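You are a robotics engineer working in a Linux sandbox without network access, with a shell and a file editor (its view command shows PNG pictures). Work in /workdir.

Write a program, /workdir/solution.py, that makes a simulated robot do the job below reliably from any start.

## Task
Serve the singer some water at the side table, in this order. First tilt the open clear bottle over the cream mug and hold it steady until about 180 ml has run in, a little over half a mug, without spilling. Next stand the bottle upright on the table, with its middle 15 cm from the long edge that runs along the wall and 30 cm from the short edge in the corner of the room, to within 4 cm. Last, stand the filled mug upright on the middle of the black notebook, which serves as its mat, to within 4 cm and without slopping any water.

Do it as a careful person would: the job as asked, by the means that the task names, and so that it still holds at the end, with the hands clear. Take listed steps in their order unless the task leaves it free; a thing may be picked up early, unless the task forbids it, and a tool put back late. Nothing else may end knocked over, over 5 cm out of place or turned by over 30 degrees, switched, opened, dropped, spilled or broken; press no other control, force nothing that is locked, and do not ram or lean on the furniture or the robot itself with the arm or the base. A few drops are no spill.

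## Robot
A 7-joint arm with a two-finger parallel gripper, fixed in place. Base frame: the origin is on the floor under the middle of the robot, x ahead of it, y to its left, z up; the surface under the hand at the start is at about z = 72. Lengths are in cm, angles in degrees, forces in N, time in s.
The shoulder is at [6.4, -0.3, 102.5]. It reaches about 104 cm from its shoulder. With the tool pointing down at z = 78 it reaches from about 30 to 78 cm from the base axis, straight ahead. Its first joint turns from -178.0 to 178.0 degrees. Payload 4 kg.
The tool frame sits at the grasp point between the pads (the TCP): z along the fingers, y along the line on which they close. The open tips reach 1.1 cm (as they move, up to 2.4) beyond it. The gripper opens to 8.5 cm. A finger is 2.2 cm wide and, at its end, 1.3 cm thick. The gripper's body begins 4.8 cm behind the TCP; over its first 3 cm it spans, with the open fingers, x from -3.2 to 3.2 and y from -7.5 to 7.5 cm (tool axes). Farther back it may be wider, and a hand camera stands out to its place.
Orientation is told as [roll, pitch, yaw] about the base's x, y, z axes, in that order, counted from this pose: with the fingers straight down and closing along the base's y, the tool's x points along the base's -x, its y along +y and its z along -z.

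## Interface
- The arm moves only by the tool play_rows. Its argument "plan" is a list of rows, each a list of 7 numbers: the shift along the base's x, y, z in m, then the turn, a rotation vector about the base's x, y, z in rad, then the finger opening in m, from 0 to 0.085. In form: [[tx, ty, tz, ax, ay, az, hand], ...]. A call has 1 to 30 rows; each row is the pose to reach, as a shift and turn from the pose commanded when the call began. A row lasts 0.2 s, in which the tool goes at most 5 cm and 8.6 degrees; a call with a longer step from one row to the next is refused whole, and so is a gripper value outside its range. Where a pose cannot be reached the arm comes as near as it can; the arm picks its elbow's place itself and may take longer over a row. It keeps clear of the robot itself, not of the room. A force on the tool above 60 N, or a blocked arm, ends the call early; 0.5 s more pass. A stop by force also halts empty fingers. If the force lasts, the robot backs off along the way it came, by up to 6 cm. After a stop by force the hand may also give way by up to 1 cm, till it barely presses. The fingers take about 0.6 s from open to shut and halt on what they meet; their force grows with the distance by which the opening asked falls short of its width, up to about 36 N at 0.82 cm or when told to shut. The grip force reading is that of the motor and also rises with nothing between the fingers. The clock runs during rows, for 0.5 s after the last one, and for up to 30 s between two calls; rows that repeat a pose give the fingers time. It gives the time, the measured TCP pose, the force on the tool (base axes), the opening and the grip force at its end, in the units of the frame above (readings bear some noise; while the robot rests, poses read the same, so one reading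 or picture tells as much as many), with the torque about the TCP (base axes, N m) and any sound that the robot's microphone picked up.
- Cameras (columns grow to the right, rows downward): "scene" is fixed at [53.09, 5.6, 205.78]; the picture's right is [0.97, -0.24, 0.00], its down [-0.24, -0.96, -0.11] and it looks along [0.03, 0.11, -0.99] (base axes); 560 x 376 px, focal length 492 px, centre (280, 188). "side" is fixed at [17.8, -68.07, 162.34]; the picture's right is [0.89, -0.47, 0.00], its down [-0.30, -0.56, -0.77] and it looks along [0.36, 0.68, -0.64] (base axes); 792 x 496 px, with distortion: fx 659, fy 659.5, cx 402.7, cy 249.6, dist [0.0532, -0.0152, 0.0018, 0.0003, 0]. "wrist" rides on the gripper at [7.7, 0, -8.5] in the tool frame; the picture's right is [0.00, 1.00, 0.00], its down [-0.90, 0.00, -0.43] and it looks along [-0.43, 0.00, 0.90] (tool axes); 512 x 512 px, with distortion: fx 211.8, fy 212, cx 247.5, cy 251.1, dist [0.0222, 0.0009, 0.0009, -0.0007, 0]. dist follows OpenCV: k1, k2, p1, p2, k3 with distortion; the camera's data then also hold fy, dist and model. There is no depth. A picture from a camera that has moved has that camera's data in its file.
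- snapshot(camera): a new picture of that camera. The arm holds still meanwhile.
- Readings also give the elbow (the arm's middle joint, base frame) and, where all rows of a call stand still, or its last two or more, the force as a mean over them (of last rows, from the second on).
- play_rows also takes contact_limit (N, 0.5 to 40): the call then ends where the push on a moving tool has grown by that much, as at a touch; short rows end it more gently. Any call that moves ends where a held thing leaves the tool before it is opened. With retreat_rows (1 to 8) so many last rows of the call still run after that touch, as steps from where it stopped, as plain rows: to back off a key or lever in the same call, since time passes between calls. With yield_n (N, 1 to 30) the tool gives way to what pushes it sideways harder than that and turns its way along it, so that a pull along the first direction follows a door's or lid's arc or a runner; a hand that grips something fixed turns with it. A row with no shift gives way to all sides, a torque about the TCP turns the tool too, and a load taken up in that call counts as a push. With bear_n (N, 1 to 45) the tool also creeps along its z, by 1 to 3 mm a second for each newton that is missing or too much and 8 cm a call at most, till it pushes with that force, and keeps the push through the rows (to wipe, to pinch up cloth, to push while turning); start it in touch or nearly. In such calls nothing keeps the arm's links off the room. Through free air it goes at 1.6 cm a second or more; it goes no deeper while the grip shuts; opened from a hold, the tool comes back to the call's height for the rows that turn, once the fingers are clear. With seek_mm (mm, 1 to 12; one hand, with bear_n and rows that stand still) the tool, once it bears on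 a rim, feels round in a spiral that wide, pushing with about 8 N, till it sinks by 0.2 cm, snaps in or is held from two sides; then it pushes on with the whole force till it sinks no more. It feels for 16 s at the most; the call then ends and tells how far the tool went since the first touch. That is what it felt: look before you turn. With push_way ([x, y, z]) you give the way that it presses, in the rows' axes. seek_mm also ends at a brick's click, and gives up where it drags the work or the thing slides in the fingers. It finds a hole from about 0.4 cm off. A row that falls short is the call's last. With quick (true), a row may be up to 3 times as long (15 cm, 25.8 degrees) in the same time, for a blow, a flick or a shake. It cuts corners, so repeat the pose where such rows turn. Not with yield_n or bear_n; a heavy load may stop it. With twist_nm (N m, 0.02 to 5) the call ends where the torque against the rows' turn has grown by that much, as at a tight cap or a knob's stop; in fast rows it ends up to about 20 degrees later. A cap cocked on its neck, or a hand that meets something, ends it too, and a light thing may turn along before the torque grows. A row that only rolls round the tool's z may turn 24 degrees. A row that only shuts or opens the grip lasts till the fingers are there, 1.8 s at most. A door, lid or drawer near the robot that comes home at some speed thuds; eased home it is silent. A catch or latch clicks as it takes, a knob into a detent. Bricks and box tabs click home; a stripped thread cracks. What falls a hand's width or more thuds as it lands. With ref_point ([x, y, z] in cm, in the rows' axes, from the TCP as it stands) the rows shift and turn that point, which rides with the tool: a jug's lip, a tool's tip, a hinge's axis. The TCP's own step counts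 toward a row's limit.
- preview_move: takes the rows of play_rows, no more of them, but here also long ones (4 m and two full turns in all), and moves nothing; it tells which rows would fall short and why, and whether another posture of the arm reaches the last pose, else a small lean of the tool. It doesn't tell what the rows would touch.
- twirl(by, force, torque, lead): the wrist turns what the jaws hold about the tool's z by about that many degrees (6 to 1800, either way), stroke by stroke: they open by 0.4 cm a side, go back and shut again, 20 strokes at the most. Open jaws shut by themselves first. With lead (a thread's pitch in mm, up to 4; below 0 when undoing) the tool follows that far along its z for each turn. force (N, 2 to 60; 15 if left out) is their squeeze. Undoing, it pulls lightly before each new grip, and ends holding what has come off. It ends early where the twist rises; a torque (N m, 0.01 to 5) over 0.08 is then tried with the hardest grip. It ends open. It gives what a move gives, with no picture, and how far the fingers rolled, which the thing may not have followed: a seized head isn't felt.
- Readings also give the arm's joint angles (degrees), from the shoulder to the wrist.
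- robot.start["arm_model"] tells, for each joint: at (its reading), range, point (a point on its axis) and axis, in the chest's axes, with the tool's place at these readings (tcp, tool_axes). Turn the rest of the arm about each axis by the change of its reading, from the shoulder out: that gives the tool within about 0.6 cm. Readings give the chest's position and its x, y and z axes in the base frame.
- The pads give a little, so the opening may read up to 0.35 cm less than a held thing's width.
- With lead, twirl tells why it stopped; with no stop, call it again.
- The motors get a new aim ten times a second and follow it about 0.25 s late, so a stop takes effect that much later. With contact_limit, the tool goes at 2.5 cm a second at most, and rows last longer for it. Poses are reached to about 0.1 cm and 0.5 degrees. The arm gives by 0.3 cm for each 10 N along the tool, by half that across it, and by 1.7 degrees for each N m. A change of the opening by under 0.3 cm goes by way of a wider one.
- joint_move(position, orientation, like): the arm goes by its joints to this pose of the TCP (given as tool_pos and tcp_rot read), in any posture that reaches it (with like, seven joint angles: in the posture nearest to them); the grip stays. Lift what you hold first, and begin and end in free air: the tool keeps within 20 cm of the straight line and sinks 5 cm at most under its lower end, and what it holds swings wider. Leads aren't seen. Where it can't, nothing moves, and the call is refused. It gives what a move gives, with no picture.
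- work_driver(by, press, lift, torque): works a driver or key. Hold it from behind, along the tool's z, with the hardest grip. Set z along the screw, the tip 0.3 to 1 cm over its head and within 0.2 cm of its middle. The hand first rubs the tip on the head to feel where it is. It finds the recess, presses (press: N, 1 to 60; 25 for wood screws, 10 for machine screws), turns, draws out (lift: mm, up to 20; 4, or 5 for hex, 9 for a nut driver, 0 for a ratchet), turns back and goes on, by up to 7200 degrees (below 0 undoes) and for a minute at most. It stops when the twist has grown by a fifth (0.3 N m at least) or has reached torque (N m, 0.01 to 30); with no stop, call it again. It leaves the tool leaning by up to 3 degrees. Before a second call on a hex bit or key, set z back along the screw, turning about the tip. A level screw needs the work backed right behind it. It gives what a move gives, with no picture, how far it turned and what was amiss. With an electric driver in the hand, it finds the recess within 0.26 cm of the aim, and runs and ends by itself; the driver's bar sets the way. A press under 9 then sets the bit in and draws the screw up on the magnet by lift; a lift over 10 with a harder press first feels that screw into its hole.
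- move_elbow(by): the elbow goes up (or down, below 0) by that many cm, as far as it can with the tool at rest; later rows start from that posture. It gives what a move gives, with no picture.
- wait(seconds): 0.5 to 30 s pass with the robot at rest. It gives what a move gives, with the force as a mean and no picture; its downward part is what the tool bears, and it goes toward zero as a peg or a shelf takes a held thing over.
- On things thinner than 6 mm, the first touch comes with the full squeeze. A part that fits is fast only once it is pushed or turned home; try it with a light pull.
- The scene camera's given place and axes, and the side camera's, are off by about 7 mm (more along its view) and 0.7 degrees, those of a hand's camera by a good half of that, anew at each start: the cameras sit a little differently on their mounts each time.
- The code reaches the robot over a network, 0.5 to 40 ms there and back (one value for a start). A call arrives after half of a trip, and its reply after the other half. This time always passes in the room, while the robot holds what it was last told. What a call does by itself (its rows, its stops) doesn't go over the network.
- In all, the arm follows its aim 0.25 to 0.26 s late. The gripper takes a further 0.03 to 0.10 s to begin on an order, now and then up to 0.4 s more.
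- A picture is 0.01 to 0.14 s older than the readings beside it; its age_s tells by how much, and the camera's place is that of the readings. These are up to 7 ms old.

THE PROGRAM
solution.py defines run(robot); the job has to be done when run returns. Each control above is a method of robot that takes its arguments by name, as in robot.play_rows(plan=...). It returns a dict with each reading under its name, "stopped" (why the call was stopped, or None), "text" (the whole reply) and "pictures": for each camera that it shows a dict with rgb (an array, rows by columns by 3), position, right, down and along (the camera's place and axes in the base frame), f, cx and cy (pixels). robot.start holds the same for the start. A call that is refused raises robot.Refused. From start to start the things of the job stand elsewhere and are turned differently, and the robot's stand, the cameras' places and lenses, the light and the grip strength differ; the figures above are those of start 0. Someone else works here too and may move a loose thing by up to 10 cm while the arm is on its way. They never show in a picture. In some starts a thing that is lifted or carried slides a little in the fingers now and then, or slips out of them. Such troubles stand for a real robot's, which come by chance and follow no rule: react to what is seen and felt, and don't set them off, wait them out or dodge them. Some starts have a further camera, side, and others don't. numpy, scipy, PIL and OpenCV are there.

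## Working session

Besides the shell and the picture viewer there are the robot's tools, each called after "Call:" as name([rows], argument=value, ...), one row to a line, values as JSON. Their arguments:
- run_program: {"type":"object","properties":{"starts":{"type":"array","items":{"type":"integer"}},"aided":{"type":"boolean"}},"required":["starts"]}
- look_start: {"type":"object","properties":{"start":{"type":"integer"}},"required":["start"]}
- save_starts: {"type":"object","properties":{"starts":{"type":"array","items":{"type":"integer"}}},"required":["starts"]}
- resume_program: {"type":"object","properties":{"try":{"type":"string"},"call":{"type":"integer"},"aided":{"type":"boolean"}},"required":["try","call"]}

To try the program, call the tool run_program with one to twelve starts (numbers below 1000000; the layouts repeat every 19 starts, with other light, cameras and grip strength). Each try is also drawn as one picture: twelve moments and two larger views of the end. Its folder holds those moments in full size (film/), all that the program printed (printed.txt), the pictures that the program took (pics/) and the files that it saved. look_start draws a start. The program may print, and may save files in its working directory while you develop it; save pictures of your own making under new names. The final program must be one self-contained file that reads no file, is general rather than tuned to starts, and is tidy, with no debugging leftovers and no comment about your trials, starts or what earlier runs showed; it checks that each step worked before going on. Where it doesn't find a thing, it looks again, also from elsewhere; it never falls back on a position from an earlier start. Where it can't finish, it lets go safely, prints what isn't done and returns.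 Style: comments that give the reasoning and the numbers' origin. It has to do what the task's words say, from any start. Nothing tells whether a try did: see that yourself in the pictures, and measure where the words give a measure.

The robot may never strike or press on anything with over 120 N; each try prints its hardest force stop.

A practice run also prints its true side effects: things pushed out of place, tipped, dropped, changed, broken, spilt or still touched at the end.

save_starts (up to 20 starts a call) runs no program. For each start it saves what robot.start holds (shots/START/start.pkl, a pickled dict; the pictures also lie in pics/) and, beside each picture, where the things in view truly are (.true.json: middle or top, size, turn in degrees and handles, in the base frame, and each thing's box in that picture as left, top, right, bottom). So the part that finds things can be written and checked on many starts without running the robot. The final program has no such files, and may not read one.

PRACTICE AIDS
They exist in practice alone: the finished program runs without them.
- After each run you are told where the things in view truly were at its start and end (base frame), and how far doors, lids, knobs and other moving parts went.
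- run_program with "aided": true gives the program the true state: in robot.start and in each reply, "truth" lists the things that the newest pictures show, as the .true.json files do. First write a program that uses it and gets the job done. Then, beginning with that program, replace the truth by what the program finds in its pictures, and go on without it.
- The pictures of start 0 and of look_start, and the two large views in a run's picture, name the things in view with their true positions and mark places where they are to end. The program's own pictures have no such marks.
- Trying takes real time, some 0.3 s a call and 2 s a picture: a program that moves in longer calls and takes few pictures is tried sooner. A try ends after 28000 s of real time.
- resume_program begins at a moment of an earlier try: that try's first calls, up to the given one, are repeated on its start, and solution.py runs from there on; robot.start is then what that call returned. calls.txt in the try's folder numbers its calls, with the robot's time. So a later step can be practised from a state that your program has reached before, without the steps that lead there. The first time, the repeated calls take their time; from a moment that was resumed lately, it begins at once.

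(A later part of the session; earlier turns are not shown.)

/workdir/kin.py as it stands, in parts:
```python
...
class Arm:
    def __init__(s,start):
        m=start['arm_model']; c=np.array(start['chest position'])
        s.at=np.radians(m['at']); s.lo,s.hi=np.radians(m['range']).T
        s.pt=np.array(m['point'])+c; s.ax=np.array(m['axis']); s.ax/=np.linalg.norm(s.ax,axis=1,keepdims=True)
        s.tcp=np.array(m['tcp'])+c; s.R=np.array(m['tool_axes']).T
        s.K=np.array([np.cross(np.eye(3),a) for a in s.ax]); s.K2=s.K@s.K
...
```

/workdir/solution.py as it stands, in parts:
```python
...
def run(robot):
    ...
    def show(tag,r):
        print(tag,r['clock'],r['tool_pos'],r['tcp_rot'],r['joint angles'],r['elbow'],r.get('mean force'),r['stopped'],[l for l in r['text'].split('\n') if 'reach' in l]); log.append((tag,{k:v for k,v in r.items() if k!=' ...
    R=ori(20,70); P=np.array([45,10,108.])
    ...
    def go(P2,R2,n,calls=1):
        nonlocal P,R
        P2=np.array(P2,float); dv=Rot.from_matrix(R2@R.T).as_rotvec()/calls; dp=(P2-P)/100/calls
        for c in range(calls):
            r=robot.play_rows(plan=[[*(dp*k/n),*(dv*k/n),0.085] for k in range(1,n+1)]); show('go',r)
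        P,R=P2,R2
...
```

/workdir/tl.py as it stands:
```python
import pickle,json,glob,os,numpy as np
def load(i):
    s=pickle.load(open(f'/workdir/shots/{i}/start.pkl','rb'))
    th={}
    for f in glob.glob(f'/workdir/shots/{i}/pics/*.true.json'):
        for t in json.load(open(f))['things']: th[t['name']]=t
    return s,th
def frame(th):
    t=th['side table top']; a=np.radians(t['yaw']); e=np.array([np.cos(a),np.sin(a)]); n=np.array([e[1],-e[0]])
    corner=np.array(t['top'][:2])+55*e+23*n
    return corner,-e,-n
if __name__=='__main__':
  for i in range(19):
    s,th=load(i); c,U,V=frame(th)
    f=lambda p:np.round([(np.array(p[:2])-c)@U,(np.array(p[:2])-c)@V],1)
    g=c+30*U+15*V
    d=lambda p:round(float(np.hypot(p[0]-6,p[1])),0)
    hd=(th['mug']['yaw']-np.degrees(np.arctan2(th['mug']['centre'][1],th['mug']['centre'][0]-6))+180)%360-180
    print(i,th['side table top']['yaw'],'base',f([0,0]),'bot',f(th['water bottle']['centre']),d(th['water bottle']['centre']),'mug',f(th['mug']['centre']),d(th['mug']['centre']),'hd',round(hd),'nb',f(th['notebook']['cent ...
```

```bash
cd /workdir
mkdir -p src; cat > build.sh <<'E'
#!/bin/bash
cd /workdir; cat src/a_head.py src/b_motion.py src/c_vision.py ${1:-src/d_job.py} > solution.py
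E
chmod +x build.sh; touch src/c_vision.py src/d_job.py
cat > src/a_head.py <<'E'
"""Pour 180 ml from the bottle into the mug, stand the bottle on its spot, and
stand the mug on the notebook.

Lengths are in cm and forces in N.  Angles are in radians unless a name or a
comment says degrees.  Poses are 4x4 matrices in the base frame.
"""
from collections import namedtuple
from itertools import product

import cv2
import numpy as np
from scipy.optimize import least_squares
from scipy.spatial.transform import Rotation

# ---------------------------------------------------------------- the task
POUR_ML = 180.0
SPOT = (30.0, 15.0)       # from the short edge in the corner, from the edge at the wall

# ------------------------------------------------- measured sizes of things
TABLE_Z, TABLE_LENGTH, TABLE_DEPTH = 72.0, 110.0, 46.0
WALL_GAP = (5.0, 4.0)     # free beyond the short edge and the long edge
BOTTLE_R, BOTTLE_H, LIP_R = 3.2, 21.3, 1.3
MUG_R, MUG_H = 3.9, 9.5
POT_R, POT_H = 4.0, 9.8
CAP_R, CAP_H = 1.6, 1.3
BOOK_SIZE, BOOK_H = (15.5, 21.0), 1.3
OPEN = 8.5


class Trouble(Exception):
    """A step cannot be done safely."""


# ------------------------------------------------------------------ geometry
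def unit(angle):
    """Level unit vectors with these headings."""
    return np.stack([np.cos(angle), np.sin(angle)], -1)


def heading(v):
    return np.arctan2(v[..., 1], v[..., 0])


def wrap(angle):
    return (angle + np.pi) % (2 * np.pi) - np.pi


def lifted(xy, z):
    """Points from level coordinates and heights."""
    xy, z = np.asarray(xy, float), np.asarray(z, float)
    return np.stack(np.broadcast_arrays(xy[..., 0], xy[..., 1], z), -1)


def pose(position=(0, 0, 0), turn=(0, 0, 0)):
    """Poses from positions and rotation vectors."""
    position, turn = np.broadcast_arrays(np.asarray(position, float), np.array(turn, float))
    out = np.zeros(position.shape[:-1] + (4, 4))
    out[..., :3, :3] = Rotation.from_rotvec(turn.reshape(-1, 3).copy()).as_matrix().reshape(
        position.shape + (3,))
    out[..., :3, 3] = position
    out[..., 3, 3] = 1
    return out


def upright(xy, z, yaw):
    """Pose of a thing that stands upright with the middle of its foot at xy, z."""
    return pose(lifted(xy, z), lifted((0, 0), yaw))


def hold(pitch, height):
    """The tool in the frame of an upright thing: on its axis at this height,
    pointing along the thing's x and down by pitch, the hand camera on top."""
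    pitch = np.asarray(pitch, float)
    forward = pose(lifted((0, 0), height), (pitch + np.pi / 2)[..., None] * [0, 1, 0])
    return forward @ pose(turn=(0, 0, np.pi))


def shifted(poses, by):
    out = poses.copy()
    out[..., :3, 3] += by
    return out


def apply(poses, points):
    """Points given in each pose's frame, in the base frame."""
    return points @ poses[..., :3, :3].swapaxes(-1, -2) + poses[..., None, :3, 3]


def turn_between(a, b):
    """Rotation vectors, in base axes, that turn poses a into poses b."""
    change = b[..., :3, :3] @ a[..., :3, :3].swapaxes(-1, -2)
    return Rotation.from_matrix(change.reshape(-1, 3, 3)).as_rotvec().reshape(change.shape[:-1])


class Table:
    """The table top: u runs from the corner along the wall, v away from the wall."""

    def __init__(self, corner, yaw):
        self.corner, self.yaw = np.asarray(corner, float), float(yaw)
        self.axes = np.array([unit(yaw), unit(yaw - np.pi / 2)])

    def uv(self, xy):
        return (np.asarray(xy)[..., :2] - self.corner) @ self.axes.T

    def xy(self, uv):
        return self.corner + np.asarray(uv) @ self.axes

    def outside(self, xy):
        """Distance beyond the nearest edge, below 0 on the top."""
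        half = np.array([TABLE_LENGTH, TABLE_DEPTH]) / 2
        return (np.abs(self.uv(xy) - half) - half).max(-1)


# A thing's place: the middle of its foot, and the heading of its handle or its short side.
Place = namedtuple("Place", "xy yaw", defaults=[0.0])


E
cat > src/b_motion.py <<'E'
# ------------------------------------------------------------ the arm's model
SHOULDER_XY = np.array([6.0, 0.0])
TOOL_DOWN = np.diag([-1.0, 1.0, -1.0])    # tool axes at roll = pitch = yaw = 0


class Arm:
    """Kinematics from the robot's own arm model, for many postures at once."""

    def __init__(self, start):
        model, chest = start["arm_model"], np.array(start["chest position"])
        self.at = np.radians(model["at"])
        self.low, self.high = np.radians(model["range"]).T
        self.points = np.array(model["point"] + [model["tcp"]]) + chest
        self.axes = np.array(model["axis"])
        self.axes /= np.linalg.norm(self.axes, axis=1, keepdims=True)
        self.tool_axes = np.array(model["tool_axes"]).T
        self.skew = np.array([np.cross(np.eye(3), axis) for axis in self.axes])

    def forward(self, q):
        """Tool poses, points on the joints, and the joints' axes."""
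        change = (q - self.at)[..., None, None]
        turn, point = np.eye(3), np.tile(self.points[0], (len(q), 1))
        points, axes = np.empty((2, len(q), 7, 3))
        for i, skew in enumerate(self.skew):
            points[:, i], axes[:, i] = point, turn @ self.axes[i]
            turn = turn @ (np.eye(3) + np.sin(change[:, i]) * skew
                           + (1 - np.cos(change[:, i])) * (skew @ skew))
            point = point + turn @ (self.points[i + 1] - self.points[i])
        tool = np.tile(np.eye(4), (len(q), 1, 1))
        tool[:, :3, :3], tool[:, :3, 3] = turn @ self.tool_axes, point
        return tool, points, axes

    def approach(self, q, goal, steps):
        """Steps of least joint motion toward the goals.  The robot's controller
        moves the same way, so this also foretells where the elbow will go."""
        for _ in range(steps):
            tool, points, axes = self.forward(q)
            lever = (tool[:, None, :3, 3] - points) / 100
            rates = np.concatenate([np.cross(axes, lever), axes], -1)
            miss = np.c_[(goal - tool)[:, :3, 3] / 100, turn_between(tool, goal)]
            gram = rates.swapaxes(1, 2) @ rates + 2e-5 * np.eye(6)
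            step = (rates @ np.linalg.solve(gram, miss[..., None]))[..., 0]
            step /= np.maximum(1, np.abs(step).max(1, keepdims=True) / 0.6)
            q = np.clip(q + step, self.low, self.high)
        return q

    def postures(self, goals, each):
        """Several elbow-up postures for every goal; also which goal each belongs to."""
        which = np.repeat(np.arange(len(goals)), each)
        spread = np.random.default_rng(0).uniform(-1, 1, (len(which), 7))
        q = np.radians([0, 35, 0, 90, 0, 30, 0] + spread * [50, 35, 90, 30, 90, 70, 90])
        wrist = apply(goals[which], np.array([[0, 0, -31.0]]))[:, 0, :2]
        q[:, 0] += heading(wrist - SHOULDER_XY)
        q = self.approach(q, goals[which], 16)
        reached = pose_error(self.forward(q)[0], goals[which]) < 0.05
        return q[reached], which[reached]


def pose_error(a, b):
    """How far points within 10 cm of the tool lie apart."""
    return (np.linalg.norm((a - b)[..., :3, 3], axis=-1)
            + 7 * np.linalg.norm((a - b)[..., :3, :3], axis=(-1, -2)))


# Spheres (x, y, z, radius) that cover the hand, in the tool frame, measured in side views.
HAND = np.array([
    (1.7, 0, -6.5, 1.9), (-1.7, 0, -6.5, 1.9), (0, 0, -9, 3.9), (0, 0, -13, 4.3),
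    (0, 0, -17.5, 4.5), (0, 0, -22, 4.5),
    (0, 4.8, -7.8, 2.2), (0, -4.8, -7.8, 2.2),                          # knuckles
    (8.4, 0, -9.8, 2.3), (5.6, 2.6, -14, 2.7), (5.6, -2.6, -14, 2.7),   # cameras
    (-4.3, 0, -9.5, 2.9)])                                              # plug box
# The same for things in their own frame.
BOTTLE_BALLS = np.array([(0, 0, 2, 3.7), (0, 0, 6, 3.4), (0, 0, 9.5, 3.4), (0, 0, 13, 3.2),
                         (0, 0, 16, 2.4), (0, 0, 18.5, 1.7), (0, 0, 20.2, 1.6)])
MUG_BALLS = np.array([(0, 0, 2.2, 4.4), (0, 0, 7.3, 4.4)])
HANDLE_BALL = np.array([5.8, 0, 5.5, 2.4])
# The robot's stand: its plate (x, y ranges and top), and the arm's foot and the mast
# as columns (x, y, radius, top).
PLATE = (np.array([-10.5, -13.0]), np.array([17.0, 20.0]), 74.2)
STAND = np.array([(6, 0, 6.5, 108), (-6, 17, 3, 200)])


def finger_balls(opening):
    half = opening / 2
    return np.array([(0, side * y, z, r) for side in (1, -1) for y, z, r in
                     [(half + 0.65, 0.3, 1.3), (half + 0.65, -1.8, 1.3), (half + 1.2, -4.6, 2.0)]])


def arm_balls(points):
    """Spheres over the upper arm, elbow, forearm and wrist."""
    shoulder, elbow, wrist = points[:, 1], points[:, 3], points[:, 5]
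    centres = ([shoulder + (elbow - shoulder) * k for k in (0.4, 0.6, 0.8, 1.0)]
               + [elbow + (wrist - elbow) * k for k in (0.25, 0.5, 0.75, 1.0)]
               + [(wrist + points[:, 6]) / 2])
    return np.stack(centres, 1), np.array([5.5, 5.5, 7, 8, 6.5, 5.5, 6.5, 6.5, 4.5])


def columns(name, place):
    """Upright cylinders (x, y, radius, top) that cover a thing on the table."""
    parts = {"bottle": [(0, BOTTLE_R, 14), (0, 2.5, 17), (0, 1.7, BOTTLE_H)],
             "mug": [(0, MUG_R, MUG_H)], "handle": [(4.7, 0.8, 9), (5.8, 0.8, 9), (6.9, 0.8, 8.3)],
             "pot": [(0, POT_R, POT_H)], "cap": [(0, CAP_R, CAP_H)]}.get(name, [])
    return [(*(place.xy + out * unit(place.yaw)), radius, TABLE_Z + top)
            for out, radius, top in parts]


def column_gap(centres, radii, posts):
    """Least gap between each set of spheres and these columns."""
    gap = np.full(len(centres), 50.0)
    for x, y, radius, top in posts:
        side = np.hypot(centres[..., 0] - x, centres[..., 1] - y) - radius
        gap = np.minimum(gap, (corner_distance(side, centres[..., 2] - top) - radii).min(1))
    return gap


def corner_distance(side, above):
    return np.where((side > 0) & (above > 0), np.hypot(side, above), np.maximum(side, above))


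# One stretch of motion.  path(s) gives the tool poses for s from 0 to 1; load gives the
# spheres of what is carried, in the tool frame; target names the thing that is being
# grasped or let go, which the fingers may come near.
Leg = namedtuple("Leg", "path steps opening load target", defaults=[OPEN, None, None])
# Plans under comparison: the arm's posture, the cost so far, and each plan's choices.
Plans = namedtuple("Plans", "q cost choices")
UNSAFE = 1000.0


def risk(slack, comfortable):
    """Cost of a margin: none if it is comfortable, 10 when used up, UNSAFE beyond."""
    return 10 * np.maximum(0, 1 - slack / comfortable) ** 2 + UNSAFE * (slack < 0)


class Room:
    """What the arm has to keep clear of.  things maps names to places."""

    def __init__(self, arm, table, things):
        self.arm, self.table, self.things = arm, table, things

    def changed(self, **places):
        """The room with things stood elsewhere, or taken up (None)."""
        things = {**self.things, **places}
        return Room(self.arm, self.table, {k: v for k, v in things.items() if v is not None})

    def posts(self, without=None):
        named = dict(self.things)
        if "mug" in named:
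            named["handle"] = named["mug"]
        return [c for name, place in named.items() if name != without
                for c in columns(name, place)]

    def wall_gap(self, centres, radii):
        return ((self.table.uv(centres) + WALL_GAP).min(-1) - radii).min(1)

    def top_gap(self, centres, radii):
        """Gap to the table, with the notebook's height on it, and to the stand's plate."""
        low, high, top = PLATE
        beside = np.maximum(low - centres[..., :2], centres[..., :2] - high).max(-1)
        table = corner_distance(self.table.outside(centres), centres[..., 2] - TABLE_Z - BOOK_H)
        return (np.minimum(table, corner_distance(beside, centres[..., 2] - top)) - radii).min(1)

    def posture_risk(self, q, tool, points, opening=OPEN, load=None, target=None):
        """The margins allow for what is known of each part's place: the hand's to
        under 1 cm, the elbow's and forearm's to about 2 cm."""
        limit = np.minimum(q - self.arm.low, self.arm.high - q).min(1)
        cost = risk(np.degrees(limit) - 3, 22)

        centres, radii = arm_balls(points)
        gap = np.minimum.reduce([
            self.wall_gap(centres, radii), self.top_gap(centres, radii),
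            column_gap(centres, radii, self.posts() + [STAND[1]]),
            column_gap(centres[:, -3:], radii[-3:], STAND[:1])])
        cost += risk(gap - 2, 7)

        balls = np.vstack([HAND, finger_balls(opening)])
        centres, radii = apply(tool, balls[:, :3]), balls[:, 3]
        gap = np.minimum.reduce([
            self.wall_gap(centres, radii), self.top_gap(centres, radii) + 1,
            column_gap(centres, radii, self.posts(target) + list(STAND))])
        cost += risk(gap - 0.5, 3)
        if target:
            body = slice(len(HAND))
            gap = column_gap(centres[:, body], radii[body], columns(target, self.things[target]))
            cost += risk(gap, 0.3)

        if load is not None:
            centres, radii = apply(tool, load[..., :3]), load[..., 3]
            gap = np.minimum(self.wall_gap(centres, radii),
                             column_gap(centres, radii, self.posts() + list(STAND)))
            cost += risk(gap + 0.3, 2.5)
        return cost

    def follow(self, q, legs):
        """Postures after these legs, and the legs' cost."""
        cost = np.zeros(len(q))
        for leg in legs:
            risks = []
            for s in np.linspace(0, 1, leg.steps + 1):
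                goal, before = leg.path(s), q
                q = self.arm.approach(q, goal, 2)
                tool, points, _ = self.arm.forward(q)
                stride = np.linalg.norm(q - before, axis=1)
                # Long strides of the joints mean that a singular posture is near.
                cost += 0.5 * stride + 20 * np.maximum(0, stride - 0.35)
                risks.append(self.posture_risk(q, tool, points, *leg[2:])
                             + UNSAFE * (pose_error(tool, goal) > 0.5))
            cost += (np.max(risks, 0) + np.mean(risks, 0)) / 2
        return q, cost

    def joint_path_cost(self, begin, end):
        """Cost of going straight in joint space, with an open, empty hand."""
        begin, end = np.broadcast_arrays(np.atleast_2d(begin), end)
        count = int(np.abs(end - begin).max() / 0.1) + 2
        q = np.linspace(begin, end, count + 1)[1:].reshape(-1, 7)
        tool, points, _ = self.arm.forward(q)
        risks = self.posture_risk(q, tool, points).reshape(count, -1)
        return risks.max(0) + np.linalg.norm(end - begin, axis=1)

    def route(self, begin, end):
        """Postures that lead safely from one posture to another, and their cost."""
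        direct = self.joint_path_cost(begin, end)[0]
        if direct < np.linalg.norm(end - begin) + 4:
            return [end], direct
        rng = np.random.default_rng(0)
        via = begin + rng.uniform(0.2, 0.8, (250, 1)) * (end - begin) + rng.normal(0, 0.5, (250, 7))
        via = np.clip(via, self.arm.low, self.arm.high)
        cost = self.joint_path_cost(begin, via) + self.joint_path_cost(via, end)
        return ([end], direct) if direct <= cost.min() else ([via[cost.argmin()], end], cost.min())


# -------------------------------------------------------------------- paths
def straight(a, b):
    shift, turn = (b - a)[..., :3, 3], turn_between(a, b)

    def path(s):
        out = shifted(a, s * shift)
        out[..., :3, :3] = pose(turn=s * turn)[..., :3, :3] @ a[..., :3, :3]
        return out
    return path


def carry_legs(foot, grip, xy, z, turn, height, bulge, opening, load):
    """Raise an upright thing to a height, take it over to xy while turning it about
    the vertical, on a curve that bulges away from the shoulder, and bring it to z."""
    begin, yaw = foot[..., :2, 3], heading(foot[..., :2, 0])
    outward = unit(heading((begin + xy) / 2 - SHOULDER_XY)) * bulge[..., None]

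    def over(s):
        return upright(begin + s * (xy - begin) + 4 * s * (1 - s) * outward,
                       height, yaw + s * turn) @ grip

    end = upright(xy, z, yaw + turn) @ grip
    return [Leg(straight(foot @ grip, over(0)), 3, opening, load),
            Leg(over, 12, opening, load),
            Leg(straight(over(1), end), 3, opening, load)]


def way_in(grasp, back, up):
    """Poses before a grasp: one near it, and one above that to look from."""
    forward = unit(heading(np.cross(grasp[..., :3, 1], (0, 0, -1))))
    near = shifted(grasp, lifted(-forward * np.asarray(back)[..., None], up))
    return near, shifted(near, (0, 0, 8))


def leave_legs(name, grasp, back, up):
    near, above = way_in(grasp, back, up)
    return [Leg(straight(grasp, near), 4, target=name), Leg(straight(near, above), 2)]


BOTTLE_GRIP_HEIGHT = 9.0      # on the label, where the wall is smooth and straight
BOTTLE_WAY_IN = (8.0, 4.0)    # back and up: the finger tips end 3.5 cm short of the bottle
LAST_TILT = np.radians(97)


def pour_foot(mug, yaw, side, tilt):
    """The bottle's pose at this tilt.  yaw is its heading while upright, and side the
    direction of the tilt from that heading."""
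    toward = unit(yaw + side)
    # The lip stays 1.2 cm short of the mug's middle, since the stream curves forward, and
    # 2.2 cm over the rim.  While the bottle is still steep, it stays back and higher, so
    # that its foot clears the mug and the table.
    back = 1.2 + 11 * np.maximum(0, 1 - tilt / np.radians(65)) ** 2
    foot_clear = 3.5 + BOTTLE_H * np.cos(tilt) + (BOTTLE_R - LIP_R) * np.sin(tilt)
    lip = lifted(mug - back * toward, TABLE_Z + np.logaddexp(MUG_H + 2.2, foot_clear))
    leaning = pose(lip, lifted(unit(yaw + side + np.pi / 2) * tilt, 0)) @ upright((0, 0), 0, yaw)
    return leaning @ pose(-lifted(LIP_R * unit(side), BOTTLE_H))


def tilt_path(mug, yaw, side, grip, begin, end):
    return lambda s: pour_foot(mug, yaw, side, begin + s * (end - begin)) @ grip


def in_tool(grip, balls):
    """A held thing's spheres in the tool frame."""
    centres = apply(np.linalg.inv(grip), balls[..., :3])
    return np.concatenate([centres, np.broadcast_to(balls[..., 3:], centres[..., :1].shape)], -1)


def mug_grip_height(pitch):
    """As deep as the palm allows, which begins 4.8 cm behind the grasp point."""
    return MUG_H - np.minimum(2.8, (4.1 - MUG_R * np.cos(pitch)) / np.sin(pitch))


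def mug_way_in(pitch):
    return 9 * np.cos(pitch), 8 * np.sin(pitch)


# ----------------------------------------------------------------- planning
# Every step offers a few choices.  All are simulated from the best plans so far, so that
# a grasp is chosen with the steps after it in mind.
def branch(plans, **options):
    """Every plan with every combination of the options."""
    grid = np.array(list(product(*options.values())), float)
    parent = np.repeat(np.arange(len(plans.q)), len(grid))
    out = subset(plans, parent)
    out.choices.update(zip(options, np.tile(grid, (len(plans.q), 1)).T))
    return out


def subset(plans, index):
    return Plans(plans.q[index], plans.cost[index],
                 {key: value[index] for key, value in plans.choices.items()})


def best(plans, count, *kinds):
    """The cheapest safe plans, at most two that agree in the named choices."""
    order = [i for i in np.argsort(plans.cost) if plans.cost[i] < UNSAFE / 2]
    if not order:
        raise Trouble("no safe way was found")
    kept, seen = [], []
    for i in order:
        kind = [plans.choices[key][i] for key in kinds]
        if len(kept) < count and (not kinds or seen.count(kind) < 2):
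            kept.append(i)
            seen.append(kind)
    return subset(plans, kept)


def advance(room, plans, legs, extra=0.0):
    q, cost = room.follow(plans.q, legs)
    return Plans(q, plans.cost + cost + extra, plans.choices)


def plan_grasp(room, name, q_now):
    """Grasps of the bottle or the mug, each with its posture and its way in."""
    place = room.things[name]
    pitches = np.radians([8, 18] if name == "bottle" else [90, 75, 60, 45, 33])
    pitch, yaw = np.array(list(product(pitches, np.radians(np.arange(0, 360, 10))))).T
    height = BOTTLE_GRIP_HEIGHT if name == "bottle" else mug_grip_height(pitch)
    foot, grip = upright(place.xy, TABLE_Z, yaw), hold(pitch, height)
    q, which = room.arm.postures(foot @ grip, 8)
    pitch, yaw, foot, grip = pitch[which], yaw[which], foot[which], grip[which]

    way = BOTTLE_WAY_IN if name == "bottle" else mug_way_in(pitch)
    q_above, cost = room.follow(q, leave_legs(name, foot @ grip, *way))
    cost += 0.5 * np.linalg.norm(q_above - q_now, axis=1)
    # A high elbow has the most room to swing either way.
    cost += 0.08 * (145 - room.arm.forward(q)[1][:, 3, 2])
    if name == "mug":
        # Steep grasps reach deepest, and the handle should be far from both pads.
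        cost += 3 * np.cos(pitch) ** 2 + 4 * np.sin(yaw - place.yaw) ** 4
    choices = dict(pitch=pitch, yaw=yaw, foot=foot, grip=grip, q_above=q_above)
    return best(Plans(q, cost, choices), 24, "pitch", "yaw")


def bottle_carry(plans, xy, z, step):
    c = plans.choices
    return carry_legs(c["foot"], c["grip"], xy, z, c[step + "_turn"], c[step + "_height"],
                      c[step + "_bulge"], 2 * BOTTLE_R, in_tool(c["grip"], BOTTLE_BALLS))


def swing(plans, xy):
    """The turn that keeps the arm's shape while the held thing goes to xy."""
    return wrap(heading(xy - SHOULDER_XY) - heading(plans.choices["foot"][:, :2, 3] - SHOULDER_XY))


CARRY_HEIGHTS = TABLE_Z + np.array([4.5, 13.0, 24.5])   # over the notebook, the mug, the bottle


def plan_pour(room, plans):
    """Carry the bottle to the mug's side, tilt it and right it again."""
    mug = room.things["mug"].xy
    plans = branch(plans, pour_turn=np.radians(np.arange(-100, 101, 20)),
                   side=np.radians([-90, -45, 0, 45, 90]))
    c = plans.choices
    c["pour_turn"] += swing(plans, mug)
    c["pour_yaw"] = heading(c["foot"][:, :2, 0]) + c["pour_turn"]

    def tilt_leg(plans):
        c = plans.choices
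        return Leg(tilt_path(mug, c["pour_yaw"], c["side"], c["grip"], 0, LAST_TILT), 10,
                   2 * BOTTLE_R, in_tool(c["grip"], BOTTLE_BALLS))

    # The tilt is tried first, from a rough posture, to weed out most choices cheaply.
    rough = room.arm.approach(plans.q, tilt_leg(plans).path(0), 8)
    cost = room.follow(rough, [tilt_leg(plans)])[1] + np.abs(c["pour_turn"])
    trial = Plans(plans.q, plans.cost + cost, {**c, "before": plans.cost})
    plans = best(trial, 60, "pour_yaw", "side")

    plans = branch(Plans(plans.q, plans.choices["before"], plans.choices),
                   pour_height=CARRY_HEIGHTS[:2], pour_bulge=[-8, 0, 8])
    c = plans.choices
    beside = pour_foot(mug, c["pour_yaw"], c["side"], 0)
    c["pour_height"] = np.maximum(c["pour_height"], beside[:, 2, 3])
    plans = advance(room, plans, bottle_carry(plans, beside[:, :2, 3], beside[:, 2, 3], "pour"),
                    0.1 * (c["pour_height"] - TABLE_Z) + 0.05 * np.abs(c["pour_bulge"]))
    cost = plans.cost + room.follow(plans.q, [tilt_leg(plans)])[1]
    return best(Plans(plans.q, cost, {**c, "foot": beside}), 16, "pour_yaw", "side")


def set_down_legs(name, plans, xy, z):
    """The legs that take the held thing to its goal."""
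    c = plans.choices
    if name == "bottle":
        return bottle_carry(plans, xy, z, "put")
    handle = lifted(HANDLE_BALL[0] * unit(c["handle"]), HANDLE_BALL[2])
    handle = np.c_[handle, np.full(len(handle), HANDLE_BALL[3])]
    balls = np.concatenate([np.tile(MUG_BALLS, (len(handle), 1, 1)), handle[:, None]], 1)
    return carry_legs(c["foot"], c["grip"], xy, z, c["put_turn"], c["put_height"],
                      c["put_bulge"], 2 * MUG_R, in_tool(c["grip"], balls))


def plan_set_down(room, name, plans, xy, z):
    """Carry the held thing to xy, stand it at height z, and draw the hand away."""
    plans = branch(plans, put_turn=np.radians(np.arange(-100, 101, 20)),
                   put_height=CARRY_HEIGHTS[:2] if name == "bottle" else CARRY_HEIGHTS,
                   put_bulge=[-10, 0, 10])
    c = plans.choices
    c["put_turn"] += swing(plans, xy)
    legs = set_down_legs(name, plans, xy, z)
    plans = advance(room, plans, legs,
                    0.1 * (c["put_height"] - TABLE_Z) + 0.05 * np.abs(c["put_bulge"]))
    way = BOTTLE_WAY_IN if name == "bottle" else mug_way_in(c["pitch"])
    after = room.changed(**{name: Place(xy)})
    after.things["handle"] = None
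    return best(advance(after, plans, leave_legs(name, legs[-1].path(1), *way)), 8)


E
python3 - <<'E'
import re
s=open('/workdir/src/b_motion.py').read()
s=s.replace('''        named = dict(self.things)
        if "mug" in named:
            named["handle"] = named["mug"]
''','''        named = dict(self.things)
        if "mug" in named and named["mug"].yaw is not None:
            named["handle"] = named["mug"]
''').replace('''    after = room.changed(**{name: Place(xy)})
    after.things["handle"] = None
''','''    # The handle keeps its place relative to the hand, so the way in shows it to be clear.
    after = room.changed(**{name: Place(xy)})
''').replace("out * unit(place.yaw))","out * unit(place.yaw or 0.0))")
open('/workdir/src/b_motion.py','w').write(s)
s=open('/workdir/src/a_head.py').read().replace('defaults=[0.0]','defaults=[None]')
open('/workdir/src/a_head.py','w').write(s)
E
cat > truthroom.py <<'E'
from tl import *
import solution as S
POT={0:(55,10),1:(48,14),2:(36.2,8),3:(43,12),4:(66,12),5:(50,3),6:(40,8),7:(38,11),8:(42,11),9:(40,11),10:(37.8,8),11:(56,9),12:(53.5,8),13:(39,9),14:(50.1,14.9),15:(63,10),16:(60,10),17:(68,10),18:(55,10)}
def troom(i):
    s,th=load(i); c,U,V=frame(th); T=S.Table(c,np.arctan2(U[1],U[0]))
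    P=lambda n:S.Place(np.array(th[n]['centre'][:2]),np.radians(th[n]['yaw']))
    return s,S.Room(S.Arm(s),T,dict(bottle=P('water bottle'),mug=P('mug'),book=P('notebook'),pot=S.Place(T.xy(POT[i%19]))))
E
cat > tplan.py <<'E'
from truthroom import *; import time,sys
np.set_printoptions(precision=0,suppress=True,linewidth=200)
D=np.degrees
for i in map(int,sys.argv[1:]) if sys.argv[1:] else range(19):
    s,room=troom(i); t=time.time(); q=np.radians(s['joint angles']); goal=room.table.xy(S.SPOT)
    try:
        p=S.plan_grasp(room,'bottle',q); c0=p.cost[0]; r2=room.changed(bottle=None)
        p=S.plan_pour(r2,p); c1=p.cost[0]
        p=S.plan_set_down(r2,'bottle',p,goal,72); c={k:v[0] for k,v in p.choices.items()}
        az=S.heading(room.things['bottle'].xy-S.SHOULDER_XY)
        print(i,'B %.0f %.0f %.0f'%(c0,c1,p.cost[0]),'pitch,dyaw,side,turns',D([c['pitch'],S.wrap(c['yaw']-az),c['side'],c['pour_turn'],c['put_turn']]),c['pour_height'],c['put_height'],D(c['q_above']),'%.1fs'%(time.time()-t))
        r3=room.changed(bottle=S.Place(goal)); t=time.time()
        p=S.plan_grasp(r3,'mug',p.q[0]); c0=p.cost[0]; p.choices['handle']=room.things['mug'].yaw-p.choices['yaw']
        p=S.plan_set_down(r3.changed(mug=None),'mug',p,room.things['book'].xy,73.3); c={k:v[0] for k,v in p.choices.items()}
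        az=S.heading(room.things['mug'].xy-S.SHOULDER_XY)
        print('   M %.0f %.0f'%(c0,p.cost[0]),'pitch,dyaw,handle,turn',D([c['pitch'],S.wrap(c['yaw']-az),S.wrap(c['handle']),c['put_turn']]),c['put_height'],c['put_bulge'],D(c['q_above']),'%.1fs'%(time.time()-t))
    except S.Trouble as e:
        import traceback; print(i,'FAIL',[f.name for f in traceback.extract_tb(e.__traceback__)])
E
./build.sh; python3 -c "
import solution as S, numpy as np
print(S.hold(0.3,9).round(2)); print(S.way_in(S.hold(0.3,9),8,4)[0].round(2))"; python3 tplan.py
```

```text
[[ 0.3   0.    0.96  0.  ]
 [ 0.   -1.    0.    0.  ]
 [ 0.96  0.   -0.3   9.  ]
 [ 0.    0.    0.    1.  ]]
[[ 0.3   0.    0.96 -8.  ]
 [ 0.   -1.    0.   -0.  ]
 [ 0.96  0.   -0.3  13.  ]
 [ 0.    0.    0.    1.  ]]
0 B 3 7 9 pitch,dyaw,side,turns [ 18.  92. -45.  23. -22.] 76.5 85.0 [-47.  73. -48.  62. -17.  92. 117.] 4.1s
0 FAIL ['<module>', 'plan_set_down', 'best']
1 B 4 7 25 pitch,dyaw,side,turns [18. 89.  0. 20.  5.] 76.5 85.0 [-113.   71.  -53.   75.  -14.   84.  117.] 4.2s
   M 2 4 pitch,dyaw,handle,turn [ 75.  69. -14. -85.] 76.5 0.0 [-75.  22. -41. 108.  -0.  51.  76.] 4.0s
2 B 5 8 17 pitch,dyaw,side,turns [ 18.  39.  90.   6. -69.] 76.5 85.0 [-17.  46. -24. 123.  88. -54. -12.] 4.9s
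   M 3 6 pitch,dyaw,handle,turn [ 75.  43.  11. -53.] 76.5 -10.0 [ 59.  33.  -0.  83. -14.  55.  58.] 4.8s
3 B 3 6 13 pitch,dyaw,side,turns [ 18.  60. -45.  28. -57.] 76.5 85.0 [-60.  72. -69. 119.  -9.  43. 110.] 5.3s
   M 3 8 pitch,dyaw,handle,turn [  75.   52. -163. -104.] 76.5 0.0 [ 34.  31. -36.  93.   7.  52.  51.] 6.4s
4 B 4 9 12 pitch,dyaw,side,turns [ 18. -62. -45.  94.  66.] 85.0 76.5 [  46.   48.   -5.  107. -113.  -85.   23.] 4.9s
   M 3 6 pitch,dyaw,handle,turn [ 60.   4. -16. -66.] 85.0 -10.0 [ 46.  30. -12.  96.   8.  25.  -1.] 6.5s
5 B 3 7 9 pitch,dyaw,side,turns [ 18.  68.   0.  61. -37.] 76.5 76.5 [-105.   63.  -50.  101.  -29.   59.  126.] 5.5s
5 FAIL ['<module>', 'plan_set_down', 'best']
6 B 3 7 13 pitch,dyaw,side,turns [ 18.  43.  45.  21. -28.] 76.5 76.5 [-30.  70. -66. 112. -48.  17. 132.] 6.3s
   M 3 5 pitch,dyaw,handle,turn [ 90.  62. 170. -78.] 76.5 0.0 [ 57.  38. -21.  74.  14.  71.  52.] 7.0s
7 B 5 7 36 pitch,dyaw,side,turns [  18.   85.    0.   23. -108.] 76.5 85.0 [-55.  84. -79.  88.  10.  75.  96.] 6.6s
   M 3 5 pitch,dyaw,handle,turn [ 90. -98.   7. -69.] 76.5 0.0 [  31.   36.  -61.   96. -147.  -69.   51.] 8.3s
8 B 4 6 15 pitch,dyaw,side,turns [ 18.  94.   0.  40. -85.] 76.5 76.5 [-45.  80. -71.  78.   3.  86. 106.] 7.3s
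   M 3 8 pitch,dyaw,handle,turn [  90.  154. -173. -133.] 76.5 10.0 [ 34.  22. -42. 106.  17.  59. 137.] 6.7s
9 B 3 6 23 pitch,dyaw,side,turns [ 18.  94.   0.   0. -42.] 76.5 76.5 [-38.  87. -79.  49.   9.  97.  99.] 5.9s
   M 3 6 pitch,dyaw,handle,turn [ 90. 164.  15. -83.] 76.5 -10.0 [ 39.  49. -40.  59.  29.  81. 147.] 7.0s
10 B 5 9 23 pitch,dyaw,side,turns [  18.   54.   90.   25. -107.] 76.5 76.5 [-43.  45.  15. 117. 104. -87. -16.] 6.3s
   M 10 17 pitch,dyaw,handle,turn [  60.  108. -145. -128.] 76.5 0.0 [ 25.  40.   6.  77. -26.  85. 138.] 6.8s
11 B 4 15 26 pitch,dyaw,side,turns [ 18.  45. -90.  39. -19.] 85.0 76.5 [-75.  48.  -5. 107.  92. -66. -27.] 5.5s
   M 6 11 pitch,dyaw,handle,turn [90. -4. 10. 57.] 76.5 0.0 [-22.  47. -14.  54.  11.  80. -10.] 6.7s
12 B 5 8 10 pitch,dyaw,side,turns [ 18. 103. -45.  21. -23.] 76.5 85.0 [-91.  66. -41.  75. -17.  96. 129.] 5.5s
   M 4 11 pitch,dyaw,handle,turn [  75.  111.  174. -162.] 76.5 10.0 [-48.  23. -55. 111.   6.  61. 112.] 6.8s
13 B 4 8 22 pitch,dyaw,side,turns [ 18.  97.   0.   7. -50.] 76.5 76.5 [-37.  82. -69.  61.   2.  94. 106.] 5.7s
   M 3 6 pitch,dyaw,handle,turn [ 75.  90.  11. -75.] 76.5 -10.0 [ 49.  45. -23.  63.   1.  75.  94.] 6.3s
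14 B 3 7 9 pitch,dyaw,side,turns [ 18.  68.   0.  58. -35.] 76.5 76.5 [-63.  61. -40.  90. -38.  65. 129.] 4.0s
   M 2 4 pitch,dyaw,handle,turn [ 75.  70.  -3. -90.] 76.5 0.0 [ 22.  26. -34. 101.  -1.  54.  77.] 6.1s
15 B 4 10 17 pitch,dyaw,side,turns [ 18.  68. -45.   8.  34.] 85.0 85.0 [-41.  87. -79.  52.   8.  68.  90.] 4.7s
   M 2 5 pitch,dyaw,handle,turn [ 75. -70. -15.  10.] 76.5 0.0 [ 25.  28. -11.  91.  23.  61. -96.] 4.6s
16 B 3 6 9 pitch,dyaw,side,turns [18. 85.  0. 24.  2.] 76.5 76.5 [-44.  78. -52.  47. -17.  91. 109.] 3.8s
16 FAIL ['<module>', 'plan_set_down', 'best']
17 B 6 9 11 pitch,dyaw,side,turns [ 18.  81.  45. -11.  36.] 76.5 76.5 [  5.  78. -59.  56. -12.  82. 106.] 4.8s
   M 2 4 pitch,dyaw,handle,turn [ 75. 121.  13. -99.] 76.5 0.0 [ 24.  37. -27.  80.   3.  75. 122.] 5.2s
18 B 3 6 9 pitch,dyaw,side,turns [ 18.  76. -45.  39. -33.] 76.5 85.0 [-33.  70. -47.  68. -26.  75. 115.] 4.7s
18 FAIL ['<module>', 'plan_set_down', 'best']
```

```bash
cd /workdir; cat > src/exec_part.py <<'E'
# ------------------------------------------------------------------- moving
class Hand:
    """The robot's controls, in terms of poses and paths."""

    def __init__(self, robot):
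        self.robot, self.state, self.opening = robot, robot.start, OPEN

    @property
    def tool(self):
        turn = Rotation.from_euler("xyz", self.state["tcp_rot"], degrees=True)
        out = pose(self.state["tool_pos"])
        out[:3, :3] = turn.as_matrix() @ TOOL_DOWN
        return out

    @property
    def q(self):
        return np.radians(self.state["joint angles"])

    def play(self, poses, **options):
        """One row per pose.  Rows count from the measured pose, so errors don't add up."""
        now = self.tool
        rows = np.c_[(poses - now)[:, :3, 3] / 100, turn_between(now, poses),
                     np.full(len(poses), self.opening / 100)]
        self.state = self.robot.play_rows(plan=rows.tolist(), **options)
        return self.state

    def glide(self, path, speed=14.0, degrees_a_second=25.0):
        """Follow a path from rest to rest, gently enough for open water."""
        marks = np.array([path(s).reshape(4, 4) for s in np.linspace(0, 1, 13)])
        length = np.linalg.norm(np.diff(marks[:, :3, 3], axis=0), axis=1).max() * 12
        angle = np.degrees(np.linalg.norm(turn_between(marks[:-1], marks[1:]), axis=1).max()) * 12
        if length < 0.05 and angle < 0.1:
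            return
        rows = 5 * max(length / speed, angle / degrees_a_second, np.sqrt(length / 5), 0.6)
        calls = int(np.ceil(rows / 30))
        ease = (1 - np.cos(np.linspace(0, np.pi, int(np.ceil(rows / calls)) + 1)[1:])) / 2
        for call in range(calls):
            poses = np.array([path((call + s) / calls).reshape(4, 4) for s in ease])
            self.play(poses)
            if self.state["stopped"] or pose_error(self.tool, poses[-1]) > 1.0:
                raise Trouble(f"a move fell short ({self.state['stopped'] or 'out of reach'})")

    def move_to(self, goal, **pace):
        self.glide(straight(self.tool, goal.reshape(4, 4)), **pace)

    def take_posture(self, arm, q):
        goal = arm.forward(q[None])[0][0]
        angles = Rotation.from_matrix(goal[:3, :3] @ TOOL_DOWN).as_euler("xyz", degrees=True)
        self.state = self.robot.joint_move(position=goal[:3, 3].tolist(),
                                           orientation=angles.tolist(),
                                           like=np.degrees(q).tolist())

    def set_opening(self, opening):
        self.opening = opening
        self.play(np.array([self.tool] * 3))

    def weight(self, seconds):
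        """The downward force on the tool, as a mean over this time."""
        self.state = self.robot.wait(seconds=seconds)
        return -self.state["mean force"][2]


E
cat > src/x1.py <<'E'
POT={0:(55,10),1:(48,14),2:(36.2,8),3:(43,12),4:(66,12),5:(50,3),6:(40,8),7:(38,11),8:(42,11),9:(40,11),10:(37.8,8),11:(56,9),12:(53.5,8),13:(39,9),14:(50.1,14.9),15:(63,10),16:(60,10),17:(68,10),18:(55,10)}
def truth_things(r):
    th={t['name']:t for t in r['truth']}; out={}
    for k,n in(('bottle','water bottle'),('mug','mug'),('book','notebook'),('pot','pen pot')):
        if n in th: out[k]=Place(np.array(th[n]['centre'][:2]),np.radians(th[n]['yaw']))
    return th,out
def run(robot):
    np.set_printoptions(precision=1,suppress=True,linewidth=200)
    hand=Hand(robot); arm=Arm(robot.start); th,things=truth_things(robot.start)
    t=th['side table top']; a=np.radians(t['yaw']); table=Table(np.array(t['top'][:2])+55*unit(a)+23*unit(a-np.pi/2),a+np.pi)
    things.setdefault('pot',Place(table.xy(POT[1])))
    room=Room(arm,table,things); goal=table.xy(SPOT); r2=room.changed(bottle=None)
    p=plan_set_down(r2,'bottle',plan_pour(r2,plan_grasp(room,'bottle',hand.q)),goal,72); c={k:v[0] for k,v in p.choices.items()}
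    def snap(tag,cams=('wrist',)):
        for cam in cams: r=robot.snapshot(camera=cam)
        print(tag,hand.state['clock'],np.degrees(hand.q),hand.state['grip_width'],hand.state['grip_force'],[(t['name'],t['centre'],t['tilt'],{k:v for k,v in t.items() if k not in('name','centre','size','yaw','tilt','foot_top_z','handles')}) for t in r['truth'] if t['name'] in('mug','water bottle')])
    for q in room.route(hand.q,c['q_above'])[0]: hand.take_posture(arm,q); print(np.degrees(q),np.degrees(hand.q))
    snap('above')
    grasp=upright(things['bottle'].xy,72,c['yaw'])@c['grip']; near,above=way_in(grasp,*BOTTLE_WAY_IN)
    hand.move_to(near); snap('near'); hand.move_to(grasp); snap('at'); print('empty',hand.weight(8))
    hand.set_opening(0); snap('shut',('wrist','scene'))
    hand.move_to(shifted(grasp,(0,0,3))); print('full',hand.weight(10),hand.weight(10)); snap('lifted')
    mug=things['mug'].xy; beside=pour_foot(mug,c['pour_yaw'],c['side'],0)
    foot=hand.tool@np.linalg.inv(c['grip'])
    for leg in carry_legs(foot,c['grip'],beside[:2,3],beside[2,3],c['pour_turn'],c['pour_height'],c['pour_bulge'],6.4,None): hand.glide(leg.path)
    snap('beside',('wrist','scene')); print(hand.weight(10))
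    last=0
    for deg in [50,60,66,70,72,74,76,78,80,82,84,86,88]:
        hand.glide(tilt_path(mug,c['pour_yaw'],c['side'],c['grip'],last,np.radians(deg))); last=np.radians(deg)
        w=[hand.weight(2),hand.weight(6)]
        print(deg,np.degrees(np.arccos((hand.tool@np.linalg.inv(c['grip']))[2,2])).round(1),w,hand.state['ft_torque'],[l for l in hand.state['text'].split('\n') if 'sound' in l or 'hear' in l])
        if deg in(60,76,80,84): snap('tilt',('wrist','scene'))
        if w[1]<1.0: break
    hand.glide(tilt_path(mug,c['pour_yaw'],c['side'],c['grip'],last,0)); print(hand.weight(10),hand.weight(10)); snap('back',('wrist','scene'))
    print(hand.state['text'])
E
cat > build.sh <<'E'
#!/bin/bash
cd /workdir; cat src/a_head.py src/b_motion.py src/exec_part.py src/c_vision.py ${1:-src/d_job.py} > solution.py
E
./build.sh src/x1.py
```

```text
(no output)
```

Call:
run_program(starts=[1], aided=true)

```text
start 1: the program ran to its end; ended at 229 s after 73 calls; force stops 0; side effects: water bottle is still touched; picture: runs/004_start1/film.png
truly, at the start (base frame, cm): water bottle middle [35.9, -34.3, 82.6], turned 96.0 degrees; mug middle [41.4, -19.4, 76.7], turned 26.0 degrees; side table top top [51.0, -27.5, 72.0], turned 90.0 degrees; notebook middle [52.1, -62.8, 72.6], turned -35.0 degrees
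truly, at the end (base frame, cm): water bottle middle [34.8, -31.0, 86.0], turned 112.0 degrees; mug middle [41.4, -19.4, 76.7], turned 26.0 degrees; side table top top [51.0, -27.5, 72.0], turned 90.0 degrees; notebook middle [52.1, -62.8, 72.6], turned -35.0 degrees; lid middle [55.1, -45.0, 72.6], turned 90.0 degrees; pen pot middle [61.1, -22.5, 76.9], turned 90.0 degrees
  79.   -50.5   73.   -10.5   80.9  121.5] 8.54 0.2 [('water bottle', [35.9, -34.3, 82.6], 0, {}), ('mug', [41.4, -19.4, 76.7], 0, {})]
at 23.2 [-108.2   81.6  -50.4   83.   -10.8   66.5  123.6] 8.54 0.1 [('water bottle', [35.9, -34.3, 82.6], 0, {}), ('mug', [41.4, -19.4, 76.7], 0, {})]
empty 0.06
shut 33.2 [-108.3   81.6  -50.5   83.   -10.9   66.6  123.6] 5.95 42.0 [('water bottle', [35.9, -34.3, 82.7], 0, {}), ('mug', [41.4, -19.4, 76.7], 0, {})]
full 3.14 3.17
lifted 55.6 [-109.1   78.5  -51.8   84.6  -12.    67.2  122. ] 5.95 41.8 [('water bottle', [35.8, -34.2, 85.6], 0, {}), ('mug', [41.4, -19.4, 76.7], 0, {})]
beside 59.4 [-99.5  79.9 -51.4  73.   -5.3  86.4 122.9] 5.95 41.5 [('water bottle', [34.7, -31.1, 86.1], 0, {}), ('mug', [41.4, -19.4, 76.7], 0, {})]
3.21
50 49.9 [3.19, 3.23] [0.06, -0.02, 0.01] []
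60 60.3 [3.08, 3.27] [0.05, -0.04, 0.03] []
tilt 91.9 [-78.1  40.7 -36.8 104.2  16.6  46.3  96. ] 5.95 41.9 [('water bottle', [35.9, -29.0, 83.6], 60, {}), ('mug', [41.4, -19.4, 76.7], 0, {})]
66 65.8 [3.12, 3.1] [0.05, -0.05, -0.01] []
70 69.9 [3.24, 3.25] [0.08, -0.04, -0.01] []
72 72.2 [3.33, 3.14] [0.05, -0.06, -0.02] []
74 74.1 [3.09, 3.1] [0.07, -0.05, 0.01] []
76 75.7 [3.26, 3.2] [0.07, -0.04, -0.01] []
tilt 142.7 [-62.1  35.3 -25.1 109.3  27.9  40.8  79.6] 5.95 41.6 [('water bottle', [35.6, -29.6, 82.6], 76, {}), ('mug', [41.4, -19.4, 76.7], 0, {})]
78 78.3 [3.2, 3.13] [0.05, -0.05, 0.02] []
80 79.9 [2.99, 3.22] [0.06, -0.02, -0.01] []
tilt 163.0 [-57.5  33.8 -22.1 110.1  31.1  40.9  74.8] 5.95 41.7 [('water bottle', [35.5, -29.9, 83.1], 80, {}), ('mug', [41.4, -19.4, 76.7], 0, {})]
82 82.0 [3.18, 3.18] [0.03, -0.04, 0.01] []
84 83.9 [3.13, 3.0] [0.03, -0.02, 0.04] []
tilt 183.4 [-52.8  32.4 -19.5 110.7  34.2  42.2  70.1] 5.95 41.2 [('water bottle', [35.5, -29.7, 83.8], 84, {}), ('mug', [41.4, -19.4, 76.7], 0, {})]
86 86.2 [2.71, 2.61] [0.03, 0.01, -0.01] []
88 87.9 [2.48, 2.16] [0.02, -0.03, 0.0] []
2.13 2.18
back 228.9 [-99.3  79.7 -50.6  73.1  -6.   86.2 123.8] 5.95 39.8 [('water bottle', [34.8, -31.0, 86.0], 0, {}), ('mug', [41.4, -19.4, 76.7], 0, {})]
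clock: 228.9
tool_pos: [34.78, -31.14, 84.34]
tcp_rot: [0.9, 72.2, -119.2]
force: [0.1, -0.2, -2.1]
mean force: [0.0, -0.06, -2.18]
ft_torque: [-0.01, 0.01, -0.01]
grip_width: 5.95
grip_force: 39.8
joint angles: [-99.3, 79.7, -50.6, 73.1, -6.0, 86.2, 123.8]
elbow: [-1.55, -40.69, 110.24]
chest position: [0.01, 0.01, 102.49]
chest axes: [[1.0, 0.0, 0.0], [0.0, 1.0, 0.0], [0.0, 0.0, 1.0]]
```

```bash
cd /workdir
cat > mont.py <<'E'
import sys,cv2,numpy as np,glob
# mont.py dir pattern cols width [indices]
fs=sorted(glob.glob(sys.argv[1]+'/'+sys.argv[2])); n=int(sys.argv[3]); w=int(sys.argv[4])
if len(sys.argv)>5: fs=[fs[int(k)] for k in sys.argv[5].split(',')]
ims=[]
for f in fs:
    im=cv2.imread(f); im=cv2.resize(im,(w,im.shape[0]*w//im.shape[1]),interpolation=cv2.INTER_AREA); cv2.putText(im,f.split('/')[-1][:-4],(3,14),0,.5,(0,255,0),1); ims.append(im)
h=max(i.shape[0] for i in ims); ims=[np.pad(i,((0,h-i.shape[0]),(0,0),(0,0))) for i in ims]
while len(ims)%n: ims.append(ims[0]*0)
cv2.imwrite('/workdir/pics/a.jpg',np.vstack([np.hstack(ims[k:k+n]) for k in range(0,len(ims),n)])); print(len(fs))
E
head -5 runs/004_start1/printed.txt | cut -c1-200; python3 mont.py runs/004_start1/pics '*wrist.png' 4 400 1,2,3,4,6,7,10,11
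```

```text
[-76.7  37.9   1.4  74.8  -9.8  57.8  -8.5] [-76.7  37.8   1.2  75.   -9.5  57.5  -8.9]
[-112.9   71.1  -53.1   74.5  -14.3   84.   117. ] [-113.1   71.2  -53.6   74.6  -13.8   83.7  116.5]
above 19.3 [-113.1   71.2  -53.6   74.6  -13.8   83.7  116.5] 8.54 0.0 [('water bottle', [35.9, -34.3, 82.6], 0, {}), ('mug', [41.4, -19.4, 76.7], 0, {})]
near 21.3 [-111.8   79.   -50.5   73.   -10.5   80.9  121.5] 8.54 0.2 [('water bottle', [35.9, -34.3, 82.6], 0, {}), ('mug', [41.4, -19.4, 76.7], 0, {})]
at 23.2 [-108.2   81.6  -50.4   83.   -10.8   66.5  123.6] 8.54 0.1 [('water bottle', [35.9, -34.3, 82.6], 0, {}), ('mug', [41.4, -19.4, 76.7], 0, {})]
8
```

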